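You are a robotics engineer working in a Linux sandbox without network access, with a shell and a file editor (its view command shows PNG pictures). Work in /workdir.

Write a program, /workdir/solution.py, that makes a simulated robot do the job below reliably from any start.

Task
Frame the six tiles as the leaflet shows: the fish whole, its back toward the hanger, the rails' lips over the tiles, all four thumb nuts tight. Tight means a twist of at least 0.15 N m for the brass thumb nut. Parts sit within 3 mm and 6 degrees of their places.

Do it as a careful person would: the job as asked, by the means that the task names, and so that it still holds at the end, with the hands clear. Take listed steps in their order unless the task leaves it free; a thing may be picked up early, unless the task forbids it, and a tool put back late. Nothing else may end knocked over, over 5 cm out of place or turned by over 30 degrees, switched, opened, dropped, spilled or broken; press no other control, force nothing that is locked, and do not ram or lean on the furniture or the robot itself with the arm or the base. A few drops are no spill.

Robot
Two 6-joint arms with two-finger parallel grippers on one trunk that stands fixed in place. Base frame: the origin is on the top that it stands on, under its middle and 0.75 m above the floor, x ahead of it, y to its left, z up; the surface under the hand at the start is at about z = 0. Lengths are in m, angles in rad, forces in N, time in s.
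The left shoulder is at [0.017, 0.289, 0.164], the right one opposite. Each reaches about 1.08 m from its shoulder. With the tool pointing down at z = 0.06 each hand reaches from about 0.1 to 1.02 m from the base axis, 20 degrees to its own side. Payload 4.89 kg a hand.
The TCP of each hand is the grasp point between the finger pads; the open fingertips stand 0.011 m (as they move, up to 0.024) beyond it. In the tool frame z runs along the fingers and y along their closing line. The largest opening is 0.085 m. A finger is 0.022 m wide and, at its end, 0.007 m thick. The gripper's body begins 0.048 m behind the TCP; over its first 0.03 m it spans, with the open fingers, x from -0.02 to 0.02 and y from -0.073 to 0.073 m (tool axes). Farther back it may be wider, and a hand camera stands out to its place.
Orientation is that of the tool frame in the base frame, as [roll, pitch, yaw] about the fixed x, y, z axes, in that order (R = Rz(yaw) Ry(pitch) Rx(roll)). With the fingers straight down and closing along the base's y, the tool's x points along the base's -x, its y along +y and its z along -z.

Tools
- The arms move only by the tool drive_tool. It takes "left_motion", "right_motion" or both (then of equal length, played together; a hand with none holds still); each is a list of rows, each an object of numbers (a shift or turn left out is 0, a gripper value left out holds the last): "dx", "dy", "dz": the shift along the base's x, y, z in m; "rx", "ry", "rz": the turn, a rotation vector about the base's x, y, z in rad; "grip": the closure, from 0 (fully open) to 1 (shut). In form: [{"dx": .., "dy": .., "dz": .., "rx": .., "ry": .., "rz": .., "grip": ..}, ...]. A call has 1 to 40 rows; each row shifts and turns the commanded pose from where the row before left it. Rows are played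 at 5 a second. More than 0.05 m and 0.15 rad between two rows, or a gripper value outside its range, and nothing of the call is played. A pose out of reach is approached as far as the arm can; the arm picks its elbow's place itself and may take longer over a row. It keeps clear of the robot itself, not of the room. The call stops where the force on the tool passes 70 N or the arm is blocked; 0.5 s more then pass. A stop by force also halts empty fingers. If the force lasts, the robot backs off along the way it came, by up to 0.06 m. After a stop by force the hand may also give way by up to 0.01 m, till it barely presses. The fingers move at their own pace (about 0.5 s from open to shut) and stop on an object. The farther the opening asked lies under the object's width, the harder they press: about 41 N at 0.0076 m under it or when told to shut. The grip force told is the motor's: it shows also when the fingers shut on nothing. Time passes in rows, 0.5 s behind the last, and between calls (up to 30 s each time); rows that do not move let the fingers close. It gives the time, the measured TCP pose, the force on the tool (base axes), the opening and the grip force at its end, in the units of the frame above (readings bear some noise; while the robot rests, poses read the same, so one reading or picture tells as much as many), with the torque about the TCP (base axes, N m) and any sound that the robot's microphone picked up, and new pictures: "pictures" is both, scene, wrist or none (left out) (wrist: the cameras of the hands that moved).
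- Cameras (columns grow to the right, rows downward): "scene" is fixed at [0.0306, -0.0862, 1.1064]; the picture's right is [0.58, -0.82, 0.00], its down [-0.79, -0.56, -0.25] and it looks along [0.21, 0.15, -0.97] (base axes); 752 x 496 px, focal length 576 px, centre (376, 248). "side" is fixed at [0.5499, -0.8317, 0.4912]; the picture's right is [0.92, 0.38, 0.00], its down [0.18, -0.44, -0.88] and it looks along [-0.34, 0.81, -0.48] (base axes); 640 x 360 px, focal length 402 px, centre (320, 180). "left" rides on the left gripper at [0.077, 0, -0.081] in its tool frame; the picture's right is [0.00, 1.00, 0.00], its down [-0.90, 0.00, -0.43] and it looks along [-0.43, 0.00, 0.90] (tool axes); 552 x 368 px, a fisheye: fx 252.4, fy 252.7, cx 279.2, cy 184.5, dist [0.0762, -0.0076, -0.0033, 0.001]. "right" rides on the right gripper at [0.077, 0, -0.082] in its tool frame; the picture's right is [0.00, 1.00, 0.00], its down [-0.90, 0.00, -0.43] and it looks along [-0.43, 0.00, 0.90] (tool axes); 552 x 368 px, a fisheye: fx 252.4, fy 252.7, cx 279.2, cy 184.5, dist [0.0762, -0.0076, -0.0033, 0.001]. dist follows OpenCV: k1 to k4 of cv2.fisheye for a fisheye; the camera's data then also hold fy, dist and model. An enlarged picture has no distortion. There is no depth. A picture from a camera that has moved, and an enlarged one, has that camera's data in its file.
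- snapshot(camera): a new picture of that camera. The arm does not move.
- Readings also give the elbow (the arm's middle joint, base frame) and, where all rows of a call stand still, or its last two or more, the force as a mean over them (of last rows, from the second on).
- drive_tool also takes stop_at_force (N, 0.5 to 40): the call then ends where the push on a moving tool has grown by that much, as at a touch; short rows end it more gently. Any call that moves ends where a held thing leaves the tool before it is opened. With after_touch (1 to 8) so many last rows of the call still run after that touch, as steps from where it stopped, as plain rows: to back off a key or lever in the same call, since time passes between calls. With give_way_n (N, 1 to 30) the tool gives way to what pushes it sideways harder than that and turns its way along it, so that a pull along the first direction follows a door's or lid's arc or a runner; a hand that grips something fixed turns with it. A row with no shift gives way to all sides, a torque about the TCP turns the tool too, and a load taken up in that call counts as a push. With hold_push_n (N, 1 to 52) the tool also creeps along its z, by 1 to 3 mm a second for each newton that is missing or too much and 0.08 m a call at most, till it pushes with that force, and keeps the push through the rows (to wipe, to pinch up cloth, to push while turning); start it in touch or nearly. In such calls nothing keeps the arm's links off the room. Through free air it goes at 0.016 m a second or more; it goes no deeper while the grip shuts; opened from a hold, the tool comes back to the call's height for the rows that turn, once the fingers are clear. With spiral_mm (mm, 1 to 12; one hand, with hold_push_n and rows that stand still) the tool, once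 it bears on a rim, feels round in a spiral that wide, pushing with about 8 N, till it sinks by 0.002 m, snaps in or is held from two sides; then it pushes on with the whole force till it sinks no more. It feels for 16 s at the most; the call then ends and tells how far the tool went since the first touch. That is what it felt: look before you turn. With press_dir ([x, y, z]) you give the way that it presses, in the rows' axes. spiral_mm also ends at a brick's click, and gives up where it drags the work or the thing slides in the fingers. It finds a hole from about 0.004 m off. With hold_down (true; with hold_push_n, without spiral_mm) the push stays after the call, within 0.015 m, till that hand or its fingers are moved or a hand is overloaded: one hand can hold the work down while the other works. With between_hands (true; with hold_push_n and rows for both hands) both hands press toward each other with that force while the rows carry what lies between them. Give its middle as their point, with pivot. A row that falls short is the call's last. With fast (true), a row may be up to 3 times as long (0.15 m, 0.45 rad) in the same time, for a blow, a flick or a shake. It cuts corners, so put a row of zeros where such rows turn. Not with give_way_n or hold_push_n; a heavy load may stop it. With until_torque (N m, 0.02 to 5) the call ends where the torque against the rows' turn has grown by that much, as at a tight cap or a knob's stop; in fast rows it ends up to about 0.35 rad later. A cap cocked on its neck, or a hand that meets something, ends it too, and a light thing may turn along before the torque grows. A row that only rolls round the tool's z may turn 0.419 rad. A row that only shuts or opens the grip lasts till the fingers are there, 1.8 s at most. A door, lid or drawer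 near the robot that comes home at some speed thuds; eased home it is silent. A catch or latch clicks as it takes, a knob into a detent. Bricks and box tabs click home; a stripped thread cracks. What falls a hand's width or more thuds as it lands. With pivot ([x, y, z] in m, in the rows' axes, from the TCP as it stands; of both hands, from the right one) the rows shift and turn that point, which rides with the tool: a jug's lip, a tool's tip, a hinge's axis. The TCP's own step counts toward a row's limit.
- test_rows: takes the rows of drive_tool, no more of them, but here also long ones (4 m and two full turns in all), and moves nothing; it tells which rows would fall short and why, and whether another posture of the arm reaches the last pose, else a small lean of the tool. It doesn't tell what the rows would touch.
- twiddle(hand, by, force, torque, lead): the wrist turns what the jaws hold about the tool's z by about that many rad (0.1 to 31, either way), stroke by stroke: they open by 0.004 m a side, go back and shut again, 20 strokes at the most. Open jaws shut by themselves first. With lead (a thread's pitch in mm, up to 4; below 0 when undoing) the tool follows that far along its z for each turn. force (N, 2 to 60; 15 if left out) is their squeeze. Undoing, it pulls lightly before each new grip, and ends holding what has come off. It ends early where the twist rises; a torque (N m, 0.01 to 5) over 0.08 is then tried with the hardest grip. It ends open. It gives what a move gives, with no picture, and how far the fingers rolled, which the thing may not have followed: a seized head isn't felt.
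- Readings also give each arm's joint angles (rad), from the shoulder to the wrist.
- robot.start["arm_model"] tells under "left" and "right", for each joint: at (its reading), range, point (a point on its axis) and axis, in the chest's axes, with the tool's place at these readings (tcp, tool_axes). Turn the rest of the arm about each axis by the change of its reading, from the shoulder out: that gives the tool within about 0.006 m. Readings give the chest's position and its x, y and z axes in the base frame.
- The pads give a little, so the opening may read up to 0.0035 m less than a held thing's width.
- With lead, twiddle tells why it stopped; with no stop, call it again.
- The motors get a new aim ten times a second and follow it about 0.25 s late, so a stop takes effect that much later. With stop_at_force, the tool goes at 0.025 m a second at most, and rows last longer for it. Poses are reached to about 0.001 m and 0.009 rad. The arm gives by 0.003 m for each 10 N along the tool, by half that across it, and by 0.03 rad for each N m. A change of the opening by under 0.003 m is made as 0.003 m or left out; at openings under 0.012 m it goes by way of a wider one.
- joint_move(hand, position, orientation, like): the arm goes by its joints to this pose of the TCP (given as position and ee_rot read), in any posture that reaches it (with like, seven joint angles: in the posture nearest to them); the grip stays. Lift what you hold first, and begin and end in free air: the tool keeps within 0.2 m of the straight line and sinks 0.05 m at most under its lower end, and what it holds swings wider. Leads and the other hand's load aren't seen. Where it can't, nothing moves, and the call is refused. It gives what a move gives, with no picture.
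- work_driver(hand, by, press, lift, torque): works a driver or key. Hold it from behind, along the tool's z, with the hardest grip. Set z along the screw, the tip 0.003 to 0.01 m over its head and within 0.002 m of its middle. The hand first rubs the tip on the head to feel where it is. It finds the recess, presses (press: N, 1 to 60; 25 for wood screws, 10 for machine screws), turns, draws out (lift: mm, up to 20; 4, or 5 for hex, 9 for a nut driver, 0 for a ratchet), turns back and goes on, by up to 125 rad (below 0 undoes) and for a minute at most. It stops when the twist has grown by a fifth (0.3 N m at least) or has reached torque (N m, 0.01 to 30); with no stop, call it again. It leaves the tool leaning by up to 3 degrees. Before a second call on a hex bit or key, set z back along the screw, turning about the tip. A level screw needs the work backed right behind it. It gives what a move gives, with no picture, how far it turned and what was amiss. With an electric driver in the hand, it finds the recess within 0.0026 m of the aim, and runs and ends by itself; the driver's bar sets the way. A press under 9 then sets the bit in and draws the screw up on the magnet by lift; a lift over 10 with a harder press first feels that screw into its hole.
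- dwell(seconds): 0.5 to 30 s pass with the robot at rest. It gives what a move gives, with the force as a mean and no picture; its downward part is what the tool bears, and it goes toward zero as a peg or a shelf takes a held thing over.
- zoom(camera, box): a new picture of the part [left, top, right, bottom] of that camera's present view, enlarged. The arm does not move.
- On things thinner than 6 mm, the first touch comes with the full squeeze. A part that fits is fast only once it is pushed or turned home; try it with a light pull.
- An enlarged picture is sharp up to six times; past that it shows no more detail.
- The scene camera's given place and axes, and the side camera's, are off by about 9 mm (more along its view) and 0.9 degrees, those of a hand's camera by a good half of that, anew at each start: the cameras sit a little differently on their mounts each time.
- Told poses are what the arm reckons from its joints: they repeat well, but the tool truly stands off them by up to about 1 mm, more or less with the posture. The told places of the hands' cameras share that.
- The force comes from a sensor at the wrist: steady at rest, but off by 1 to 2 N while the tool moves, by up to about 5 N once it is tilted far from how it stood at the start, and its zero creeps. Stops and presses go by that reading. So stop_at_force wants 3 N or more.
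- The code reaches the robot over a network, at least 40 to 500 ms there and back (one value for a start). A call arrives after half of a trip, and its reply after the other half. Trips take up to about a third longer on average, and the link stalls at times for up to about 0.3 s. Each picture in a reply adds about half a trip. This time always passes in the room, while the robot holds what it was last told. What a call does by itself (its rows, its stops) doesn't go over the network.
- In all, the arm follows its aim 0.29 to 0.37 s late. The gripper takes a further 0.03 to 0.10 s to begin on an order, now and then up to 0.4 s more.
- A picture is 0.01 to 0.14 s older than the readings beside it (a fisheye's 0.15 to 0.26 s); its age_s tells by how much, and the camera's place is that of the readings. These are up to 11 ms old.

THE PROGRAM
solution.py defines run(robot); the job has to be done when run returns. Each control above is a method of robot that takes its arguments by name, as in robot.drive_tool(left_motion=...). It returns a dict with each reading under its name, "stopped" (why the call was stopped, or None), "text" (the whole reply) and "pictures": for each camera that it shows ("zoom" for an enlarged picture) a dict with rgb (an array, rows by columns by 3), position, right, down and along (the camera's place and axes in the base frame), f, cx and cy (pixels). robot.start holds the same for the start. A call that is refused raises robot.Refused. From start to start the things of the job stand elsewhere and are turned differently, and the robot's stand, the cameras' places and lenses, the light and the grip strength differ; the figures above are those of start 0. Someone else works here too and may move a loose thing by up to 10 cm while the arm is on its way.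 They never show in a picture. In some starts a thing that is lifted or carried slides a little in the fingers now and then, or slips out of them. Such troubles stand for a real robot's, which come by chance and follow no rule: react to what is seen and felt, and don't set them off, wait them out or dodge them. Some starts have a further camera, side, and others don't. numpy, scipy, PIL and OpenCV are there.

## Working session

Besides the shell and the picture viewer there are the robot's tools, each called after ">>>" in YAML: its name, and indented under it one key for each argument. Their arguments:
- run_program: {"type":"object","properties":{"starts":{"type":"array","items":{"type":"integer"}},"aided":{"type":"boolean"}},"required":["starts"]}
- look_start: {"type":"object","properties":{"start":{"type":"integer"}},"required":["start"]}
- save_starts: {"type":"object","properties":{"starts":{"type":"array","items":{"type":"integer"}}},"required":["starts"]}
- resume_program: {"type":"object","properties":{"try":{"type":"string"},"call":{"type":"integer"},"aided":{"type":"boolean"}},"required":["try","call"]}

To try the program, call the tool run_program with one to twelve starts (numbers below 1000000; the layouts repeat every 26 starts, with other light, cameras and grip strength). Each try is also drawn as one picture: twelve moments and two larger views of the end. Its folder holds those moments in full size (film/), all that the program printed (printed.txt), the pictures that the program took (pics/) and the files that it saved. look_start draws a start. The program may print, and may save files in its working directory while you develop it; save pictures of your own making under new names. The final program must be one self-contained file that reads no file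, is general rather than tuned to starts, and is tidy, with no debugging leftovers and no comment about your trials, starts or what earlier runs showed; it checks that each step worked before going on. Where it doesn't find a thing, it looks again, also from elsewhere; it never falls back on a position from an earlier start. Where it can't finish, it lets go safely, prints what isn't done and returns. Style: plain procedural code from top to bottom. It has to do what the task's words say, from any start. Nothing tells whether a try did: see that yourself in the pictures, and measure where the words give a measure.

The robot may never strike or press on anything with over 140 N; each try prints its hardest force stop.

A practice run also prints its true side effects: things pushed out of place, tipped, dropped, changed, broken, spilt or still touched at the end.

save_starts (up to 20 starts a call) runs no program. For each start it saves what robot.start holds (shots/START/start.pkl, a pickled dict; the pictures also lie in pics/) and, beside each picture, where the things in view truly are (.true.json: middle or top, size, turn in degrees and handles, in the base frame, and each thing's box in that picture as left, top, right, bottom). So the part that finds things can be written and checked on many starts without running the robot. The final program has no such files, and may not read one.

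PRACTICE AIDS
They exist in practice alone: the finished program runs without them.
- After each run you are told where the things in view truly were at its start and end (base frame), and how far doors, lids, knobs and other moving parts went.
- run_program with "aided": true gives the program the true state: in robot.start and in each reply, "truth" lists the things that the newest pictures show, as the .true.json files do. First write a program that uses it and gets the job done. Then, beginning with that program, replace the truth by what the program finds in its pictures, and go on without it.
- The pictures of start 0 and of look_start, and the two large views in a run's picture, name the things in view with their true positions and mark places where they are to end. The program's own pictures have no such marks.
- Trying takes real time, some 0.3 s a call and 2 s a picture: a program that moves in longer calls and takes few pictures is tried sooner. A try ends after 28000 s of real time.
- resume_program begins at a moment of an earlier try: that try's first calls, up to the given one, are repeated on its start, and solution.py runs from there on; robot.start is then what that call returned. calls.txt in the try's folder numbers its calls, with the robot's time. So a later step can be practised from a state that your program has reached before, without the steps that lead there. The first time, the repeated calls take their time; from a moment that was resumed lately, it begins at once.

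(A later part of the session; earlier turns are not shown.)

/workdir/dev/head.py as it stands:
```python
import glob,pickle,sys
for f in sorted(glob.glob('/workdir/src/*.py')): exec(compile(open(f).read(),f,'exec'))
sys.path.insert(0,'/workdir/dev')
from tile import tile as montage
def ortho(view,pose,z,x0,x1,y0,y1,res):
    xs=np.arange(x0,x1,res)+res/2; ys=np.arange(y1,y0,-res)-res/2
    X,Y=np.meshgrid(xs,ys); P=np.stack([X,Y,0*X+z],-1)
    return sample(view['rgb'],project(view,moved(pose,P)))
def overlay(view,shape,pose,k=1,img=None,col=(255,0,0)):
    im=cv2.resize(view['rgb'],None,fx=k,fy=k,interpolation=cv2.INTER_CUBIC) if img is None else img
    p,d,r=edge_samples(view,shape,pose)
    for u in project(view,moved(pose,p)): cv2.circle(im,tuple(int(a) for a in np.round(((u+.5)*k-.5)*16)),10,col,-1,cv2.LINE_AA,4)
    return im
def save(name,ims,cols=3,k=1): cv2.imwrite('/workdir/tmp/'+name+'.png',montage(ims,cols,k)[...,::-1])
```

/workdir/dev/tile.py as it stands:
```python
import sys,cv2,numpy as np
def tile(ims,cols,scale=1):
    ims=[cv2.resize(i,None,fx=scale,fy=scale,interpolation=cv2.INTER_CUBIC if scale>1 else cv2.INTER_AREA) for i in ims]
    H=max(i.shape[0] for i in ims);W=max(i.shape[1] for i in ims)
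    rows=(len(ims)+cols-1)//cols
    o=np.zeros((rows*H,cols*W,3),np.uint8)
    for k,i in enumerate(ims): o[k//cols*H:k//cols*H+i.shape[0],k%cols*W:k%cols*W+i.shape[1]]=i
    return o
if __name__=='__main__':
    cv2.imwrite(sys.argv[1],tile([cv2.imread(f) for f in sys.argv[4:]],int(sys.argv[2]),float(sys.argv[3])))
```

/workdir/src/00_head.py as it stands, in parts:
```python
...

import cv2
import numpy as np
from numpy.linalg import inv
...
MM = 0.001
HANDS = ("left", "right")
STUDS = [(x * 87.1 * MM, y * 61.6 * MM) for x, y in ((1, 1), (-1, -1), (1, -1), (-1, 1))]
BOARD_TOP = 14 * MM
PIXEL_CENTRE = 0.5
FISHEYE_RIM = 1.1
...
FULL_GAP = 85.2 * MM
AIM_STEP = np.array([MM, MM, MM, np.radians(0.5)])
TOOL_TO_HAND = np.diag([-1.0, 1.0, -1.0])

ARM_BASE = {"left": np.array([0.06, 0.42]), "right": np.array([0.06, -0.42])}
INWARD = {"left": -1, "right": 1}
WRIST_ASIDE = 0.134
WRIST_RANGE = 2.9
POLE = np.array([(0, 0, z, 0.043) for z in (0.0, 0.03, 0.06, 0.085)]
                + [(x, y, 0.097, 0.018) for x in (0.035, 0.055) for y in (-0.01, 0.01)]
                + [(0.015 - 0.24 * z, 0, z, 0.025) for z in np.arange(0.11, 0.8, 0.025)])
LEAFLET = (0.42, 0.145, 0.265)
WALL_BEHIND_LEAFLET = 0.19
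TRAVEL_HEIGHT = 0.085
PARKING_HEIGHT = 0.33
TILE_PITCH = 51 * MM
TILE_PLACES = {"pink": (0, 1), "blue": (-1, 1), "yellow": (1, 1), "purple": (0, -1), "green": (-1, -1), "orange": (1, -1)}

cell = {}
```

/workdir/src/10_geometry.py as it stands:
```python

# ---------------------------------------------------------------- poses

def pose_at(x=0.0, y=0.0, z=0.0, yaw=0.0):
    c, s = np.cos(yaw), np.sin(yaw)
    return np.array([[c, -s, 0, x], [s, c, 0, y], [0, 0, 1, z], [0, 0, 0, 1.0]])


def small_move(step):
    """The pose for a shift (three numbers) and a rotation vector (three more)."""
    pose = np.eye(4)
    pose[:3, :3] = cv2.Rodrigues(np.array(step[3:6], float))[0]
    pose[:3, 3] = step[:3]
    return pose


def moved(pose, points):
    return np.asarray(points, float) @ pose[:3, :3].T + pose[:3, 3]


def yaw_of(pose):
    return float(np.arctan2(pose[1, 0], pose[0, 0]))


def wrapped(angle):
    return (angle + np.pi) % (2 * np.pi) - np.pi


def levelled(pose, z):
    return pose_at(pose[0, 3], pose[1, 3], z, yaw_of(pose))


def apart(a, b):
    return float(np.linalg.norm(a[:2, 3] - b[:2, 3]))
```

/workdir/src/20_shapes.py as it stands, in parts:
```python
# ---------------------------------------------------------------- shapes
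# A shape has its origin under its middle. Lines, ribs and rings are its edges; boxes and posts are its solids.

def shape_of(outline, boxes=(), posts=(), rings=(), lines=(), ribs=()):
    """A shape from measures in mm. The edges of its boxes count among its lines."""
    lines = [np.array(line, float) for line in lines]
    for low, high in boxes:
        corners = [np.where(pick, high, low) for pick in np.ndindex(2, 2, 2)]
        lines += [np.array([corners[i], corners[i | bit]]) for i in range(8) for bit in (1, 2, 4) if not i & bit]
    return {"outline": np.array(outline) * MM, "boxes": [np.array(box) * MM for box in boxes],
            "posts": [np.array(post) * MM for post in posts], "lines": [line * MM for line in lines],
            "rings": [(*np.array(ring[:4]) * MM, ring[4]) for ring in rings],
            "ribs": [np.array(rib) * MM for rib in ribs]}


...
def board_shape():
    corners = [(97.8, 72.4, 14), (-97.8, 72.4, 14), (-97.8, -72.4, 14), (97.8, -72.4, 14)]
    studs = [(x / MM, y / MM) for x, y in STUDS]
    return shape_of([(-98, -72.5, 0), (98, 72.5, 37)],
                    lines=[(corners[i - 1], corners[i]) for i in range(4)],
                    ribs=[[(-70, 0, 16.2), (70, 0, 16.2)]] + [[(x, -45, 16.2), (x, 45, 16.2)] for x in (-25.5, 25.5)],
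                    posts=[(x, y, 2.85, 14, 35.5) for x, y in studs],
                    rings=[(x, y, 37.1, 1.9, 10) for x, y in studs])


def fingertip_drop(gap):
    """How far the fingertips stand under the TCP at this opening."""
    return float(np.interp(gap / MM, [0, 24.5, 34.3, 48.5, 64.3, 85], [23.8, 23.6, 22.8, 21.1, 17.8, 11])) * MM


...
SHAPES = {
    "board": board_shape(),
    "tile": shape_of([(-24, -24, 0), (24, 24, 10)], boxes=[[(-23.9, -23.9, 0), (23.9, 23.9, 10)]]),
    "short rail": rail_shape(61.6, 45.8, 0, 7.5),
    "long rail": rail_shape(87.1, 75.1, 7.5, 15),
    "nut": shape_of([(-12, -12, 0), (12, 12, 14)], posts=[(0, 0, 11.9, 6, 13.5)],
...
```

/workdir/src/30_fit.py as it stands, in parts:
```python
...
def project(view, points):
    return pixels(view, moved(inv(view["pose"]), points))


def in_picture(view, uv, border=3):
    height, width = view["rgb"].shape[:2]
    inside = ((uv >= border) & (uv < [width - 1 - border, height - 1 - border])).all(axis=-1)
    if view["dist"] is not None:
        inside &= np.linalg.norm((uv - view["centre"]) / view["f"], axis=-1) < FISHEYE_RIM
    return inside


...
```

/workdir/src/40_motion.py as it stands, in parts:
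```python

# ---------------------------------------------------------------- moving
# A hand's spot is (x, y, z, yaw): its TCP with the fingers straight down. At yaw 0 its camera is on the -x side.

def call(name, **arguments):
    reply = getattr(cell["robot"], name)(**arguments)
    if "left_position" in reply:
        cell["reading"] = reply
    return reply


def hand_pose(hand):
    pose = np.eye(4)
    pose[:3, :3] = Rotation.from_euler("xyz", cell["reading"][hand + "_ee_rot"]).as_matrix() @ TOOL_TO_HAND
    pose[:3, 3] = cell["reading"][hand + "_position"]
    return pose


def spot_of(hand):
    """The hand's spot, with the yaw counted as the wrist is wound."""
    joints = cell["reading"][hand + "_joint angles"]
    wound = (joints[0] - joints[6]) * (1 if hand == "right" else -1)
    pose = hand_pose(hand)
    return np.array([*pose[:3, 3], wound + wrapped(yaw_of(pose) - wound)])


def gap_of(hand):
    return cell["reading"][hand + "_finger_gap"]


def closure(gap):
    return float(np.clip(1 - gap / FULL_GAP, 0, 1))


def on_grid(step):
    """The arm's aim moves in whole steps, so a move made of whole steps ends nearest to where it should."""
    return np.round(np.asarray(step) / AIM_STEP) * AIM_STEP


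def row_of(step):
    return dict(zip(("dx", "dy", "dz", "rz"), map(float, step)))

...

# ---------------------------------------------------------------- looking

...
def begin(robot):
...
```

```bash
cd /workdir && python3 - <<'EOF'
p='src/00_head.py'; t=open(p).read()
t=t.replace('AIM_STEP = np.array([MM, MM, MM, np.radians(0.5)])','AIM_STEP = np.array([MM, MM, MM, np.radians(0.5), np.radians(0.5)])')
t=t.replace('TRAVEL_HEIGHT = 0.085','''OUTSKIRTS = [np.sort(np.array([(x, side * y, -1), (2, side * 2, z)]), axis=0)
             for x, y, z in ((0.5, 0.42, 0.08), (-0.2, 0.59, 0.1), (0.42, 0.58, 0.28)) for side in (-1, 1)]
TRAVEL_HEIGHTS = (0.085, 0.105, 0.125, 0.15)''')
t=t.replace('cell = {}','''# For each kind: the grip's offset across the part, the width gripped, the fingertips' height and the hand's turns.
GRIPS = {"tile": (0, 48 * MM, 4.5 * MM, 4), "short rail": (2.1 * MM, 25.8 * MM, 10 * MM, 2),
         "long rail": (2.1 * MM, 25.8 * MM, 10 * MM, 2), "nut": (0, 24 * MM, 5 * MM, 18)}
GRIP_PLAY = 10 * MM
LEANS = np.radians([0, 15, -15, 28, -28, 40, -40])
STROKES = np.radians([140, 100, 70, 45])

cell = {}''')
open(p,'w').write(t)

p='src/10_geometry.py'; t=open(p).read()
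t+='''

def from_box(points, box):
    """How far points lie outside a box, given by its low and high corner; below 0 inside it."""
    beyond = np.maximum(box[0] - points, points - box[1])
    return np.linalg.norm(np.maximum(beyond, 0), axis=-1) + np.minimum(beyond.max(axis=-1), 0)
'''
open(p,'w').write(t)

p='src/20_shapes.py'; t=open(p).read()
t=t.replace('def shape_of(outline, boxes=(), posts=(), rings=(), lines=(), ribs=()):','def shape_of(outline, boxes=(), posts=(), rings=(), lines=(), ribs=(), bulk=None):')
t=t.replace('''            "ribs": [np.array(rib) * MM for rib in ribs]}''','''            "ribs": [np.array(rib) * MM for rib in ribs], "bulk": np.array(bulk or [outline]) * MM}''')
t=t.replace('''                    rings=[(x, y, 37.1, 1.9, 10) for x, y in studs])''','''                    rings=[(x, y, 37.1, 1.9, 10) for x, y in studs],
                    bulk=[[(-98, -72.5, 0), (98, 72.5, 14)], [(-15, 72.5, 0), (15, 94.5, 10)]]
                    + [[(x - 3, y - 3, 0), (x + 3, y + 3, 37)] for x, y in studs])''')
t=t.replace("# A shape has its origin under its middle. Lines, ribs and rings are its edges; boxes and posts are its solids.","# A shape has its origin under its middle. Lines, ribs and rings are its edges, boxes and posts hide what lies\n# behind them, and its bulk is what the fingers keep off.")
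open(p,'w').write(t)

p='src/40_motion.py'; t=open(p).read()
a=t.index('# ---------------------------------------------------------------- looking')
t='''
# ---------------------------------------------------------------- moving
# A hand's frame has z up the fingers, y along the closing line and the camera on its -x side.
# A spot is (x, y, z, yaw, lean): the TCP, the hand's turn as the wrist is wound, and its lean about the closing line.

def call(name, **arguments):
    reply = getattr(cell["robot"], name)(**arguments)
    if "left_position" in reply:
        cell["reading"] = reply
    return reply


def hand_pose(hand):
    pose = np.eye(4)
    pose[:3, :3] = Rotation.from_euler("xyz", cell["reading"][hand + "_ee_rot"]).as_matrix() @ TOOL_TO_HAND
    pose[:3, 3] = cell["reading"][hand + "_position"]
    return pose


def pose_of(spot):
    return pose_at(*spot[:4]) @ small_move([0, 0, 0, 0, spot[4], 0])


def spot_for(pose, near_yaw):
    return np.array([*pose[:3, 3], near_yaw + wrapped(yaw_of(pose) - near_yaw), -np.arcsin(pose[2, 0])])


def spot_of(hand):
    joints = cell["reading"][hand + "_joint angles"]
    return spot_for(hand_pose(hand), INWARD[hand] * (joints[0] - joints[6]))


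def at_height(spot, z):
    """The spot drawn back or pushed on along the fingers to this height."""
    along = pose_of(spot)[:3, 2]
    return spot + [*along * (z - spot[2]) / along[2], 0, 0]


def gap_of(hand):
    return cell["reading"][hand + "_finger_gap"]


def closure(gap):
    return float(np.clip(1 - gap / FULL_GAP, 0, 1))


def on_grid(step):
    """The arm's aim moves in whole steps, so a move made of whole steps ends nearest to where it should."""
    return np.round(np.asarray(step) / AIM_STEP) * AIM_STEP


def turn_between(start, end):
    return Rotation.from_matrix(end[:3, :3] @ start[:3, :3].T).as_rotvec()


def row_of(shift, turn):
    return dict(zip(("dx", "dy", "dz", "rx", "ry", "rz"), map(float, [*shift, *turn])))


def rows_along(start, spots, pace=0.045, turn_pace=0.14):
    rows, here = [], np.array(start, float)
    for spot in spots:
        step = on_grid(spot - here)
        count = int(np.ceil(max(np.linalg.norm(step[:3]) / pace, np.linalg.norm(step[3:]) / turn_pace)))
        for _ in range(count):
            rows.append(row_of(step[:3] / count, turn_between(pose_of(here), pose_of(here + step / count))))
            here += step / count
    return rows


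def play(hand, rows, **options):
    """Plays any number of rows. Gives the reason if they were stopped."""
    for first in range(0, len(rows), 40):
        reply = call("drive_tool", **{hand + "_motion": rows[first:first + 40]}, **options)
        if reply["stopped"]:
            return reply["stopped"]
    return None


def move(hand, *spots, gap=None, pace=0.045, **options):
    rows = rows_along(spot_of(hand), spots, pace) or [{}]
    if gap is not None:
        rows[0]["grip"] = closure(gap)
    return play(hand, rows, **options)


def set_gap(hand, gap):
    play(hand, [{"grip": closure(gap)}])


def settle(hand, spot):
    """Brings the hand as near to the spot as its steps allow, and takes out any sideways lean."""
    for _ in range(3):
        miss = np.r_[spot[:3] - spot_of(hand)[:3], turn_between(hand_pose(hand), pose_of(spot))]
        grid = AIM_STEP[[0, 1, 2, 3, 3, 3]]
        if (np.abs(miss / grid) < [0.6, 0.6, 0.8, 0.8, 0.8, 0.6]).all():
            return
        miss = np.round(miss / grid) * grid
        count = int(np.ceil(max(np.linalg.norm(miss[:3]) / 0.015, np.linalg.norm(miss[3:]) / 0.1)))
        if play(hand, [row_of(miss[:3] / count, miss[3:] / count)] * count):
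            return


'''+t[a:]
open(p,'w').write(t)
EOF
cat > src/50_plan.py <<'EOF'

# ---------------------------------------------------------------- keeping clear
# Arms, pole and loads are stood in for by balls: rows of (x, y, z, radius). A load is a shape and its pose in the hand.

def other(hand):
    return HANDS[1 - HANDS.index(hand)]


def chain(a, b, radius, count):
    """Balls along the line from a to b, which may hold many lines."""
    centres = a[..., None, :] + np.linspace(0, 1, count)[:, None] * (b - a)[..., None, :]
    return np.concatenate([centres, np.full((*centres.shape[:-1], 1), radius)], axis=-1)


def up_the_hand(yaw, lean):
    return np.stack([np.cos(yaw) * np.sin(lean), np.sin(yaw) * np.sin(lean), np.cos(lean)], axis=-1)


def polar_of(hand, spots):
    """Spots as (the arm's heading, the wrist's distance from the arm's base, its height, its roll, the lean)."""
    wrist = spots[..., :3] + HAND_LENGTH * up_the_hand(spots[..., 3], spots[..., 4])
    offset = wrist[..., :2] - ARM_BASE[hand]
    distance = np.maximum(np.linalg.norm(offset, axis=-1), WRIST_ASIDE + MM)
    heading = wrapped(np.arctan2(offset[..., 1], offset[..., 0]) - INWARD[hand] * np.arcsin(WRIST_ASIDE / distance))
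    return np.stack([heading, distance, wrist[..., 2], spots[..., 3] - heading, spots[..., 4]], axis=-1)


def spots_from_polar(hand, polar):
    heading, distance, z, roll, lean = np.moveaxis(np.asarray(polar, float), -1, 0)
    bearing = heading + INWARD[hand] * np.arcsin(WRIST_ASIDE / distance)
    x, y = ARM_BASE[hand]
    wrist = np.stack([x + distance * np.cos(bearing), y + distance * np.sin(bearing), z], axis=-1)
    tcp = wrist - HAND_LENGTH * up_the_hand(roll + heading, lean)
    return np.concatenate([tcp, np.stack([roll + heading, lean], axis=-1)], axis=-1)


def arm_balls(hand, spots):
    """For each spot the balls of the arm's trunk end (base to elbow) and wrist end, and whether all are in reach."""
    heading, distance, z, roll, lean = polar_of(hand, spots).T
    ahead = np.stack([np.cos(heading), np.sin(heading), 0 * z], axis=1)
    aside = INWARD[hand] * np.stack([-np.sin(heading), np.cos(heading), 0 * z], axis=1)
    up = np.array([0, 0, 1.0])
    tip = np.arctan(np.tan(lean) * np.cos(roll))
    link = np.cos(tip)[:, None] * ahead - np.sin(tip)[:, None] * up
    out, rise = np.sqrt(distance ** 2 - WRIST_ASIDE ** 2) - 0.1 * np.cos(tip), z + 0.1 * np.sin(tip) - 0.164
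    span = np.hypot(out, rise)
    slope = np.arctan2(out, rise) - np.arccos(np.clip((0.425 ** 2 + span ** 2 - 0.392 ** 2) / (0.85 * span), -1, 1))
    hub = np.array([*ARM_BASE[hand], 0.164]) + 0 * ahead
    elbow = hub + 0.425 * (np.sin(slope)[:, None] * ahead + np.cos(slope)[:, None] * up)
    wrist = hub + out[:, None] * ahead + rise[:, None] * up
    trunk_end = [chain(hub - 0.15 * up, hub - 0.13 * up, 0.074, 2), chain(hub - 0.09 * up, hub + 0.015 * up, 0.062, 4),
                 chain(hub + 0.05 * aside, hub + 0.165 * aside, 0.065, 4),
                 chain(hub + 0.138 * aside, elbow + 0.138 * aside, 0.055, 11),
                 chain(elbow + 0.01 * aside, elbow + 0.15 * aside, 0.06, 4)]
    wrist_end = [chain(elbow + 0.007 * aside, wrist + 0.007 * aside, 0.043, 12),
                 chain(wrist - 0.015 * aside, wrist + WRIST_ASIDE * aside, 0.043, 5),
                 chain(wrist + WRIST_ASIDE * aside - 0.025 * link, wrist + WRIST_ASIDE * aside + 0.1 * link, 0.043, 5)]
    reached = (abs(heading) < 2.9) & (abs(roll) < WRIST_RANGE) & (span > 0.16) & (span < 0.795) & (distance > 0.22)
    return np.concatenate(trunk_end, axis=1), np.concatenate(wrist_end, axis=1), bool(reached.all())


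def hand_balls(spots, gap, load=None):
    """For each spot the balls of the gripper, its camera and the load."""
    half, tip = gap / MM / 2, -fingertip_drop(gap) / MM
    balls = [(0, 0, z, 42) for z in (90, 120, 150, 180, 210, 240, 270)]
    balls += [(-80, 0, 97, 22), (-84, 0, 117, 22), (-55, 0, 120, 14), (49, 0, 85, 19), (49, 0, 115, 19)]
    for side in (-1, 1):
        balls += [(x, side * (half + 3.5), tip + 3.5, 3.5) for x in (-8, 0, 8)]
        balls += [(x, side * (half + 5), tip + 12, 5.5) for x in (-6, 6)]
        balls += [(x, side * (half + 8), tip + 23, 8.5) for x in (-4, 4)]
        balls += [(0, side * (half + 9), tip + 36, 14), (0, side * (half * 0.8 + 22), 32, 18),
                  (0, side * (half * 0.3 + 42), 60, 21)]
    balls = np.array(balls, float) * MM
    if load is not None:
        (left, front, _), (right, back, top) = load[0]["outline"]
        radius, middle = 1.2 * top / 2 + 2 * MM, top / 2
        lines = [chain(np.array([left + middle, y, middle]), np.array([right - middle, y, middle]), radius,
                       1 + int((right - left) / 0.022)) for y in (front + middle, back - middle)]
        balls = np.vstack([balls] + [np.c_[moved(load[1], line[:, :3]), line[:, 3]] for line in lines])
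    centres = spots[:, None, :3] + balls[:, :3] @ Rotation.from_euler("ZY", spots[:, 3:]).inv().as_matrix()
    return np.concatenate([centres, np.broadcast_to(balls[:, 3:], (*centres.shape[:2], 1))], axis=-1)


def whole_arm(hand, spot):
    return np.concatenate([*arm_balls(hand, spot[None])[:2], hand_balls(spot[None], FULL_GAP)], axis=1)[0]


def arm_post(hand):
    """The balls of an arm that stay where they are however it turns."""
    return whole_arm(hand, np.array([0.4, 0, 0.2, 0, 0]))[:6]


def between(balls, others):
    """The least gap between two sets of balls."""
    balls = balls.reshape(-1, 4)
    return float((cdist(balls[:, :3], others[:, :3]) - balls[:, 3:] - others[:, 3]).min())


def from_things(balls, things):
    """The least gap between balls and things, given as (pose, shape) pairs."""
    balls = balls.reshape(-1, 4)
    return min([1.0] + [float((from_box(moved(inv(pose), balls[:, :3]), box) - balls[:, 3]).min())
                        for pose, shape in things for box in shape["bulk"]])


def from_leaflet(balls):
    """The least gap to the leaflet's stand, a wedge under the sloping sheet, and to the wall behind it."""
    balls = balls.reshape(-1, 4)
    x, y, z = moved(inv(cell["leaflet"]), balls[:, :3]).T
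    width, depth, height = LEAFLET
    beyond = np.stack([np.abs(x) - width / 2, (z * depth - y * height) / np.hypot(depth, height)])
    beyond[1] = np.maximum(beyond[1], z - height)
    wedge = np.linalg.norm(np.maximum(beyond, 0), axis=0) + np.minimum(beyond.max(axis=0), 0)
    wall = cell["leaflet"][0, 3] + WALL_BEHIND_LEAFLET - balls[:, 0]
    return float((np.minimum(wedge, wall) - balls[:, 3]).min())


def from_outskirts(balls):
    """The least gap to the space over the bench's far corners and ends, where other people's things stand."""
    return float(min((from_box(balls[..., :3], box) - balls[..., 3]).min() for box in OUTSKIRTS))


def clearance(hand, spots, gap, load=None, idle=None, travelling=False):
    """How far the arm keeps from the room, the robot itself and the idle arm at its spot; below 0 if it can't."""
    spots = np.atleast_2d(spots)
    trunk_end, wrist_end, reached = arm_balls(hand, spots)
    if not reached:
        return -1.0
    gripper = hand_balls(spots, gap, load)
    arm = np.concatenate([trunk_end, wrist_end, gripper], axis=1)
    own = np.linalg.norm(gripper[:, :, None, :3] - trunk_end[:, None, :, :3], axis=-1)
    return float(min((own - gripper[:, :, None, 3] - trunk_end[:, None, :, 3]).min(), between(arm, POLE),
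                     from_leaflet(arm), from_outskirts(gripper) + 0.015 if travelling else 1.0,
                     between(arm, arm_post(other(hand)) if idle is None else whole_arm(other(hand), idle))))


def aloft(spot, gap, load=None):
    """The spot drawn back to the lowest height at which the hand may travel there."""
    for z in TRAVEL_HEIGHTS:
        raised = at_height(spot, max(z, spot[2]))
        if from_outskirts(hand_balls(raised[None], gap, load)) > 0:
            break
    return raised


def leg(hand, start, end, swung):
    """Closely spaced spots from start to end, in a straight line or swung round the arm's base."""
    a, b = (polar_of(hand, start), polar_of(hand, end)) if swung else (start, end)
    length = np.linalg.norm((b - a)[:3] * ([max(a[1], b[1]), 1, 1] if swung else 1))
    count = int(np.ceil(max(length / 0.04, np.linalg.norm((end - start)[3:]) / 0.125, 1)))
    line = a + np.linspace(0, 1, count + 1)[1:, None] * (b - a)
    return spots_from_polar(hand, line) if swung else line


def find_path(hand, start, goal, gap, load=None, idle=None):
    """Spots that lead from start to goal with room to spare, or None. A cramped start is left the roomiest way."""
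    def room(spots):
        return clearance(hand, spots, gap, load, idle, travelling=True)

    if room(goal) < 0:
        return None
    generator = np.random.default_rng(0)
    routes = [[goal], [goal]]
    for _ in range(200):
        vias = []
        for share in np.sort(generator.uniform(-0.2, 1.2, generator.integers(1, 3))):
            via = start + np.clip(share + [0, 0, 0, *generator.normal(0, 0.5, 2)], 0, 1) * (goal - start)
            via[:2] += generator.normal(0, 0.1, 2)
            via[2] = generator.choice([via[2], via[2] + 0.04, max(start[2], goal[2]), via[2] + 0.12 * (load is None)])
            vias.append(via)
        routes.append(vias + [goal])
    routes.sort(key=lambda route: np.linalg.norm(np.diff([start, *route], axis=0) * [1, 1, 2, 0.2, 0.2], axis=1).sum())
    least = min(room(start), room(goal))
    for need in (min(0.02, least - 0.002), min(0.006, least - 0.003)):
        for number, route in enumerate(routes):
            path = np.vstack([leg(hand, a, b, number % 2) for a, b in zip([start, *route], route)])
            if path[:, 2].min() < min(start[2], goal[2]) - 0.003:
                continue
            if room(path[::-4]) >= need and room(path) >= need and room(path[min(2, len(path) - 1):]) >= 0:
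                return path
    return None


def travel(hand, goal, gap=None, load=None):
    """Takes the hand to the goal by a clear path, and tells whether it got there."""
    widest = max(gap or 0, gap_of(hand))
    lifted = aloft(spot_of(hand), widest, load)
    path = find_path(hand, lifted, goal, widest, load, spot_of(other(hand)))
    if path is None or move(hand, lifted, *path, gap=gap):
        return False
    if 0.003 < np.abs((spot_of(hand) - goal) * SPOT_SCALE).max() < 0.04:
        move(hand, goal)
    return bool(np.abs((spot_of(hand) - goal) * SPOT_SCALE).max() < 0.004)


def parking_spots(hand):
    """Spots where an idle arm may wait, turned outward by these angles, the handiest first."""
    return [spots_from_polar(hand, [-INWARD[hand] * np.radians(angle), distance, PARKING_HEIGHT + HAND_LENGTH, 0, 0])
            for angle, distance in ((65, 0.36), (100, 0.36), (30, 0.33), (130, 0.33), (160, 0.3), (-30, 0.3))]


def idle_places(hand, spots, gap, load=None):
    """Where the other arm may wait while this one is at these spots: its present spot first, if that will do."""
    places = [spot_of(other(hand))] + parking_spots(other(hand))
    rooms = [min(clearance(hand, spots, gap, load, place), 0.04) for place in places]
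    return [places[number] for number in np.argsort(-np.round(rooms, 3), kind="stable") if rooms[number] > 0.001]


def make_room(hand, spots, gap, load=None):
    """Parks the other arm where it leaves this one room at all these spots, and tells whether that worked."""
    idle = other(hand)
    for place in idle_places(hand, spots, gap, load):
        if np.allclose(spot_of(idle), place, atol=0.01) or travel(idle, place):
            return True
        if travel(hand, parking_spots(hand)[0]) and travel(idle, place):
            return True
    return False


def windings(hand, pose):
    """The spots for this pose of the hand, one for each way the wrist can be wound."""
    spots = [spot_for(pose, yaw_of(pose) + turns * 2 * np.pi) for turns in (-1, 0, 1)]
    return [spot for spot in spots if abs(polar_of(hand, spot)[3]) < WRIST_RANGE]
EOF
python3 - <<'EOF'
p='/workdir/src/00_head.py'; t=open(p).read()
t=t.replace('WRIST_ASIDE = 0.134','HAND_LENGTH = 0.242\nWRIST_ASIDE = 0.134').replace('TOOL_TO_HAND =','SPOT_SCALE = np.array([1, 1, 1, 0.2, 0.2])\nTOOL_TO_HAND =')
open(p,'w').write(t)
EOF
cat > src/70_choose.py <<'EOF'

# ---------------------------------------------------------------- choosing hand and grip
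# A part and a slot are dicts of kind, colour and pose; a slot's pose is in the board's frame.

def slot_of(name, kind, pose, colour=None):
    return {"name": name, "kind": kind, "colour": colour, "pose": pose, "filled": False}


def leaflet_steps():
    """The slots in the leaflet's order, in groups whose order within is free."""
    tiles = [[slot_of(f"{colour} tile", "tile", pose_at(column * TILE_PITCH, row * TILE_PITCH / 2, BOARD_TOP), colour)]
             for colour, (column, row) in TILE_PLACES.items()]
    x, y = STUDS[0]
    short = [slot_of(f"short rail at the {end}", "short rail", pose_at(side * x, 0, BOARD_TOP, side * np.pi / 2))
             for side, end in ((1, "tail"), (-1, "head"))]
    long = [slot_of(f"long rail at the {edge}", "long rail", pose_at(0, side * y, BOARD_TOP, (side > 0) * np.pi))
            for side, edge in ((1, "back"), (-1, "belly"))]
    nuts = [slot_of(f"thumb nut {number + 1}", "nut", pose_at(*stud, FRAME_TOP)) for number, stud in enumerate(STUDS)]
    return tiles + [short, long, nuts]


def fitted(but=None):
    """The parts that sit on the board, as (pose, shape) pairs."""
    return [(cell["board"] @ slot["pose"], SHAPES[slot["kind"]])
            for step in cell["steps"] for slot in step if slot["filled"] and slot is not but]


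def things(but=None):
    loose = [(part["pose"], SHAPES[part["kind"]]) for part in cell["parts"] if part is not but]
    return loose + [(cell["board"], SHAPES["board"])] + fitted(but)


def grips(kind, lean=0.0, low=False):
    """The hand's poses on a part of this kind; with low, as far down it as the bench allows."""
    side, width, tip, turns = GRIPS[kind]
    if low or lean:
        tip = 2.5 * MM + 11 * MM * abs(np.sin(lean))
    hand = pose_of([-14 * MM * np.sin(lean), 0, tip, 0, lean]) @ pose_at(z=fingertip_drop(width))
    return [pose_at(0, side, 0, 2 * np.pi * turn / turns) @ hand for turn in range(turns)]


def open_gap(kind):
    return GRIPS[kind][1] + GRIP_PLAY


def ease(hand, kind, grip, spots, others):
    """How roomy it is to come down to these spots and grip or let go there: 1 if amply, below 0 if not at all."""
    gap, load = open_gap(kind), (SHAPES[kind], inv(grip))
    way = np.vstack([np.linspace(spot, aloft(spot, gap, load), 3) for spot in spots])
    arm = clearance(hand, way, gap, load)
    if arm <= 0:
        return -1.0
    gripper = hand_balls(way, gap)
    over_bench = (gripper[..., 2] - gripper[..., 3])[gripper[..., 3] > 0.01].min()
    return min(1.0, arm / 0.015, from_things(gripper, others) / (5 * MM), over_bench / 0.012)


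def picks(part, lean=0.0, low=False):
    """The ways to take a part: (ease, hand, the grip's number, the grip, the spot)."""
    found = [(ease(hand, part["kind"], grip, [spot], things(but=part)), hand, number, grip, spot)
             for hand in cell["hands"] for number, grip in enumerate(grips(part["kind"], lean, low))
             for spot in windings(hand, part["pose"] @ grip)]
    return [pick for pick in found if pick[0] > 0]


def stand_off(slot, grip):
    """Where a tile is set down, in its slot's frame: far enough out for a finger, if a neighbour is in its way."""
    if slot["kind"] != "tile":
        return np.eye(4)
    column, row = TILE_PLACES[slot["colour"]]
    laid = {TILE_PLACES[s["colour"]] for step in cell["steps"] for s in step if s["filled"] and s["kind"] == "tile"}
    if abs(grip[1, 1]) > 0.5:
        return pose_at(0, row * STAND_OFF * ((column, -row) in laid))
    if not laid & {(column - 1, row), (column + 1, row)}:
        return np.eye(4)
    return pose_at(column * STAND_OFF, 0) if column else None


def puts(slot):
    """The ways to fill a slot: (ease, hand, the grip's number, the spot, the stroke a nut can be turned by, cost)."""
    found, kind = [], slot["kind"]
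    for hand, (number, grip) in product(cell["hands"], enumerate(grips(kind))):
        offset = stand_off(slot, grip)
        for spot in [] if offset is None else windings(hand, cell["board"] @ slot["pose"] @ offset @ grip):
            for stroke in STROKES if kind == "nut" else [0.0]:
                sweep = np.linspace(spot, spot - [0, 0, 0, stroke, 0], 1 + int(stroke / 0.3))
                cost = 0.5 * offset[:2, 3].any() - 0.3 * stroke
                found.append((ease(hand, kind, grip, sweep, []), hand, number, spot, stroke, cost))
                if found[-1][0] >= 1:
                    break
    return [put for put in found if put[0] > 0]


def plans(parts, slots, ways_in=None):
    """The ways to bring one of the parts straight to one of the slots, best first."""
    ways_in = ways_in or [(slot, put) for slot in slots for put in puts(slot)]
    found = []
    for part in parts:
        for pick_ease, hand, number, grip, pick in picks(part):
            for slot, (put_ease, put_hand, put_number, put, stroke, cost) in ways_in:
                if hand != put_hand or (number != put_number and slot["kind"] != "nut"):
                    continue
                effort = np.abs((put - pick) * SPOT_SCALE).sum() + np.abs((spot_of(hand) - pick) * SPOT_SCALE).sum()
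                cost += 0.3 * effort + 4 * max(0, np.linalg.norm(pick[:2] - ARM_BASE[hand]) - 0.7)
                found.append({"part": part, "slot": slot, "hand": hand, "grip": grip, "pick": pick, "put": put,
                              "stroke": stroke, "ease": min(pick_ease, put_ease), "cost": cost})
    return sorted(found, key=lambda plan: plan["cost"] - 4 * plan["ease"])


def free_places(part):
    """Poses on the bench with ample room all round for this part, the nearest first."""
    places = [pose_at(x, y, 0, yaw_of(part["pose"]) + turn) for x in np.arange(0.14, 0.43, 0.03)
              for y in np.arange(-0.33, 0.34, 0.03) for turn in np.radians([0, 45, -45, 90, -90])]
    places.sort(key=lambda pose: apart(pose, part["pose"]) + 0.04 * abs(wrapped(yaw_of(inv(pose) @ part["pose"]))))
    low, high = SHAPES[part["kind"]]["outline"]
    line = chain(np.array([low[0] + high[1], 0, 0]), np.array([high[0] - high[1], 0, 0]), 1.3 * high[1], 6)
    for pose in places:
        balls = np.c_[moved(pose, line[:, :3]), line[:, 3]]
        if from_things(balls, things(but=part)) > 0.025 and from_leaflet(balls) > 0.04:
            yield pose


def detours(parts, slots):
    """Ways to move a part that lies awkwardly to a free place, from which it can be taken upright; best first."""
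    ways_in = [(slot, put) for slot in slots for put in puts(slot)]
    ways_out = [(part, lean, pick) for part in parts for lean in LEANS for pick in picks(part, lean, low=True)]
    ways_out.sort(key=lambda way: 0.5 * abs(way[1]) - way[2][0])
    enough = 0.95 * max([put[0] for _, put in ways_in], default=2)
    for part, _, (pick_ease, hand, _, grip, pick) in ways_out[:12]:
        for pose in islice(free_places(part), 150):
            put = spot_for(pose @ grip, pick[3])
            if ease(hand, part["kind"], grip, [put], things(but=part)) < 1:
                continue
            former, part["pose"] = part["pose"], pose
            onward = plans([part], slots, ways_in)
            part["pose"] = former
            if onward and onward[0]["ease"] >= enough:
                yield {"part": part, "slot": None, "hand": hand, "grip": grip, "pick": pick, "put": put, "ease": pick_ease}
                break
EOF
python3 - <<'EOF'
p='/workdir/src/00_head.py'; t=open(p).read()
t=t.replace('import cv2\n','from itertools import islice, product\n\nimport cv2\n').replace('BOARD_TOP = 14 * MM','BOARD_TOP = 14 * MM\nFRAME_TOP = 29 * MM').replace('GRIP_PLAY =','STAND_OFF = 9 * MM\nGRIP_PLAY =')
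open(p,'w').write(t)
EOF
cat > dev/truth.py <<'EOF'
def truth_list(T):
    out=[]
    for t in T:
        p=pose_at(t['centre'][0],t['centre'][1],0,np.radians(t['yaw'])); n=t['name']
        if 'backboard' in n: out.append(dict(kind='board',colour=None,pose=p@pose_at(0,-.011)))
        elif 'tile picture leaflet' in n: out.append(dict(kind='leaflet',colour=None,pose=p@pose_at(0,-.0965)))
        elif 'picture tile' in n: out.append(dict(kind='tile',colour=n.split()[0],pose=p))
        elif 'frame rail' in n: out.append(dict(kind=n.split()[0]+' rail',colour=None,pose=p@pose_at(0,-.002)))
        elif 'thumb nut' in n: out.append(dict(kind='nut',colour=None,pose=p))
    return out
EOF
cat >> dev/head.py <<'EOF'
import json,time
exec(open('/workdir/dev/truth.py').read())
def layout(n):
    T=[]
    for f in glob.glob(f'/workdir/shots/{n}/pics/*.true.json'):
        for t in truth_list(json.load(open(f))['things']):
            if not any(t['kind']==u['kind'] and apart(t['pose'],u['pose'])<.003 for u in T): T.append(t)
    if not any(t['kind']=='leaflet' for t in T): T.append(dict(kind='leaflet',colour=None,pose=pose_at(.49,.03,0,-np.pi/2),guess=1))
    return T
def fake_start(n):
    class R: start=pickle.load(open(f'/workdir/shots/{n}/start.pkl','rb'))
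    begin(R); return R
EOF
cat > dev/feas.py <<'EOF'
exec(open('/workdir/dev/head.py').read())
for n in (map(int,sys.argv[1:]) if sys.argv[1:] else range(26)):
    fake_start(n); T=layout(n); t0=time.time()
    cell.update(steps=leaflet_steps(),hands=HANDS,leaflet=[t for t in T if t['kind']=='leaflet'][0]['pose'],board=[t for t in T if t['kind']=='board'][0]['pose'],parts=[t for t in T if t['kind'] in GRIPS])
    at={h:parking_spots(h)[0] for h in HANDS}; spot_of=lambda h:at[h]
    out=[len(cell['parts'])]
    def route(p):
        h=p['hand']; k=p['part']['kind']; g=open_gap(k); L=(SHAPES[k],inv(p['grip'])); a,b=aloft(p['pick'],g,L),aloft(p['put'],g,L)
        I=idle_places(h,np.array([p['pick'],a,b,p['put']]),g,L)
        if not I: return 'noidle'
        if find_path(other(h),at[other(h)],I[0],FULL_GAP,None,at[h]) is None: 
            at[h]=parking_spots(h)[0]
            if find_path(other(h),at[other(h)],I[0],FULL_GAP,None,at[h]) is None: return 'nopark'
        at[other(h)]=I[0]
        if find_path(h,at[h],a,g,None,I[0]) is None: return 'nopath1'
        if find_path(h,a,b,g,L,I[0]) is None: return 'nopath2'
        at[h]=b
    for step in cell['steps']:
        for _ in step:
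            S=[s for s in step if not s['filled']]; P=[p for p in cell['parts'] if p['kind']==S[0]['kind'] and p['colour']==S[0]['colour']]
            if not P: out.append('missing '+S[0]['name']); continue
            L=plans(P,S)
            if not L or L[0]['ease']<.5:
                d=next(detours(P,S),None)
                out.append(f"{S[0]['name']}: direct {L and round(L[0]['ease'],2)} detour {d and (d['hand'],round(d['ease'],2),round(np.degrees(d['pick'][4])),np.round(d['pick'][:2],2).tolist(),np.round(d['put'][:2],2).tolist(),route(d))}")
                if d and (not L or d['ease']>L[0]['ease']): d['part']['pose']=pose_of(d['put'])@inv(d['grip']); L=plans(P,S)
            if not L: out.append('FAIL'); continue
            p=L[0]; r=route(p)
            if r or p['ease']<.6 or (p['stroke'] and p['stroke']<1.5): out.append((p['slot']['name'],r,round(p['ease'],2),round(p['stroke'],1)))
            p['slot']['filled']=True; cell['parts'][:]=[x for x in cell['parts'] if x is not p['part']]
    print(n,round(time.time()-t0),out,flush=True)
EOF
python3 dev/feas.py
```

```text
0 3 [14, "pink tile: direct 0.15 detour ('left', 0.93, -15, [0.08, 0.07], [0.14, 0.06], None)", ('thumb nut 3', 'noidle', 0.81, np.float64(2.4))]
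1 3 [14, "yellow tile: direct [] detour ('left', 1.0, 15, [0.27, 0.51], [0.26, 0.33], None)"]
2 3 [14, ('short rail at the tail', None, 0.58, 0.0)]
3 4 [14, ('thumb nut 3', None, 0.93, np.float64(1.2))]
4 3 [14, "pink tile: direct [] detour ('left', 0.89, 15, [0.09, 0.05], [0.26, -0.15], None)", "short rail at the head: direct 0.28 detour ('left', 1.0, 15, [-0.01, -0.19], [0.14, -0.18], None)"]
5 4 [14, "thumb nut 4: direct [] detour ('left', 0.99, 28, [0.08, -0.03], [0.14, -0.03], None)"]
6 4 [14, "pink tile: direct 0.32 detour ('left', 1.0, 15, [0.12, 0.01], [0.14, 0.0], None)", "short rail at the head: direct [] detour ('left', 1.0, 15, [0.26, -0.46], [0.26, -0.33], None)"]
7 551 [14, "orange tile: direct 0.27 detour ('right', 1.0, -15, [0.05, 0.28], [0.14, 0.27], None)", "short rail at the tail: direct [] detour ('left', 1.0, 0, [0.22, -0.37], [0.23, -0.33], None)", 'thumb nut 3: direct [] detour None', 'FAIL']
8 4 [14, "yellow tile: direct [] detour ('right', 1.0, 0, [0.14, 0.26], [0.17, 0.18], None)"]
Still running in the background as job /tmp/bash_jobs.1000/cf7f8d52d183 (pid 2358).
```

```bash
cd /workdir && kill -- -$(cat /tmp/bash_jobs.1000/cf7f8d52d183/pid); cat > tmp/v.py <<'EOF'
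exec(open('dev/head.py').read())
ims=[]
def balls(v,bs,im,col):
    for b in bs:
        u=project(v,b[None,:3])[0]; r=b[3]*v['f'][0]/np.linalg.norm(b[:3]-v['pose'][:3,3])
        cv2.circle(im,tuple(int(a) for a in u),int(r),col,1,cv2.LINE_AA)
D=pickle.load(open('runs/010_start7/D.pkl','rb'))
ims.append(D[1]['rgb']); ims.append(D[3]['rgb'])
c=[]
for n in (7,0,8,5):
  for v in pickle.load(open(f'runs/010_start{n}/D.pkl','rb')):
    if v['camera']!='scene':
        u=project(v,np.array([[.03,0,.09],[0,0,0]]))
        if in_picture(v,u,30).all(): c.append(v)
print(len(c))
for v in c[:4]:
    im=v['rgb'].copy(); balls(v,POLE[:11],im,(255,0,0)); ims.append(im)
save('a',ims,2,1)
EOF
python3 tmp/v.py
```

```text
8
```

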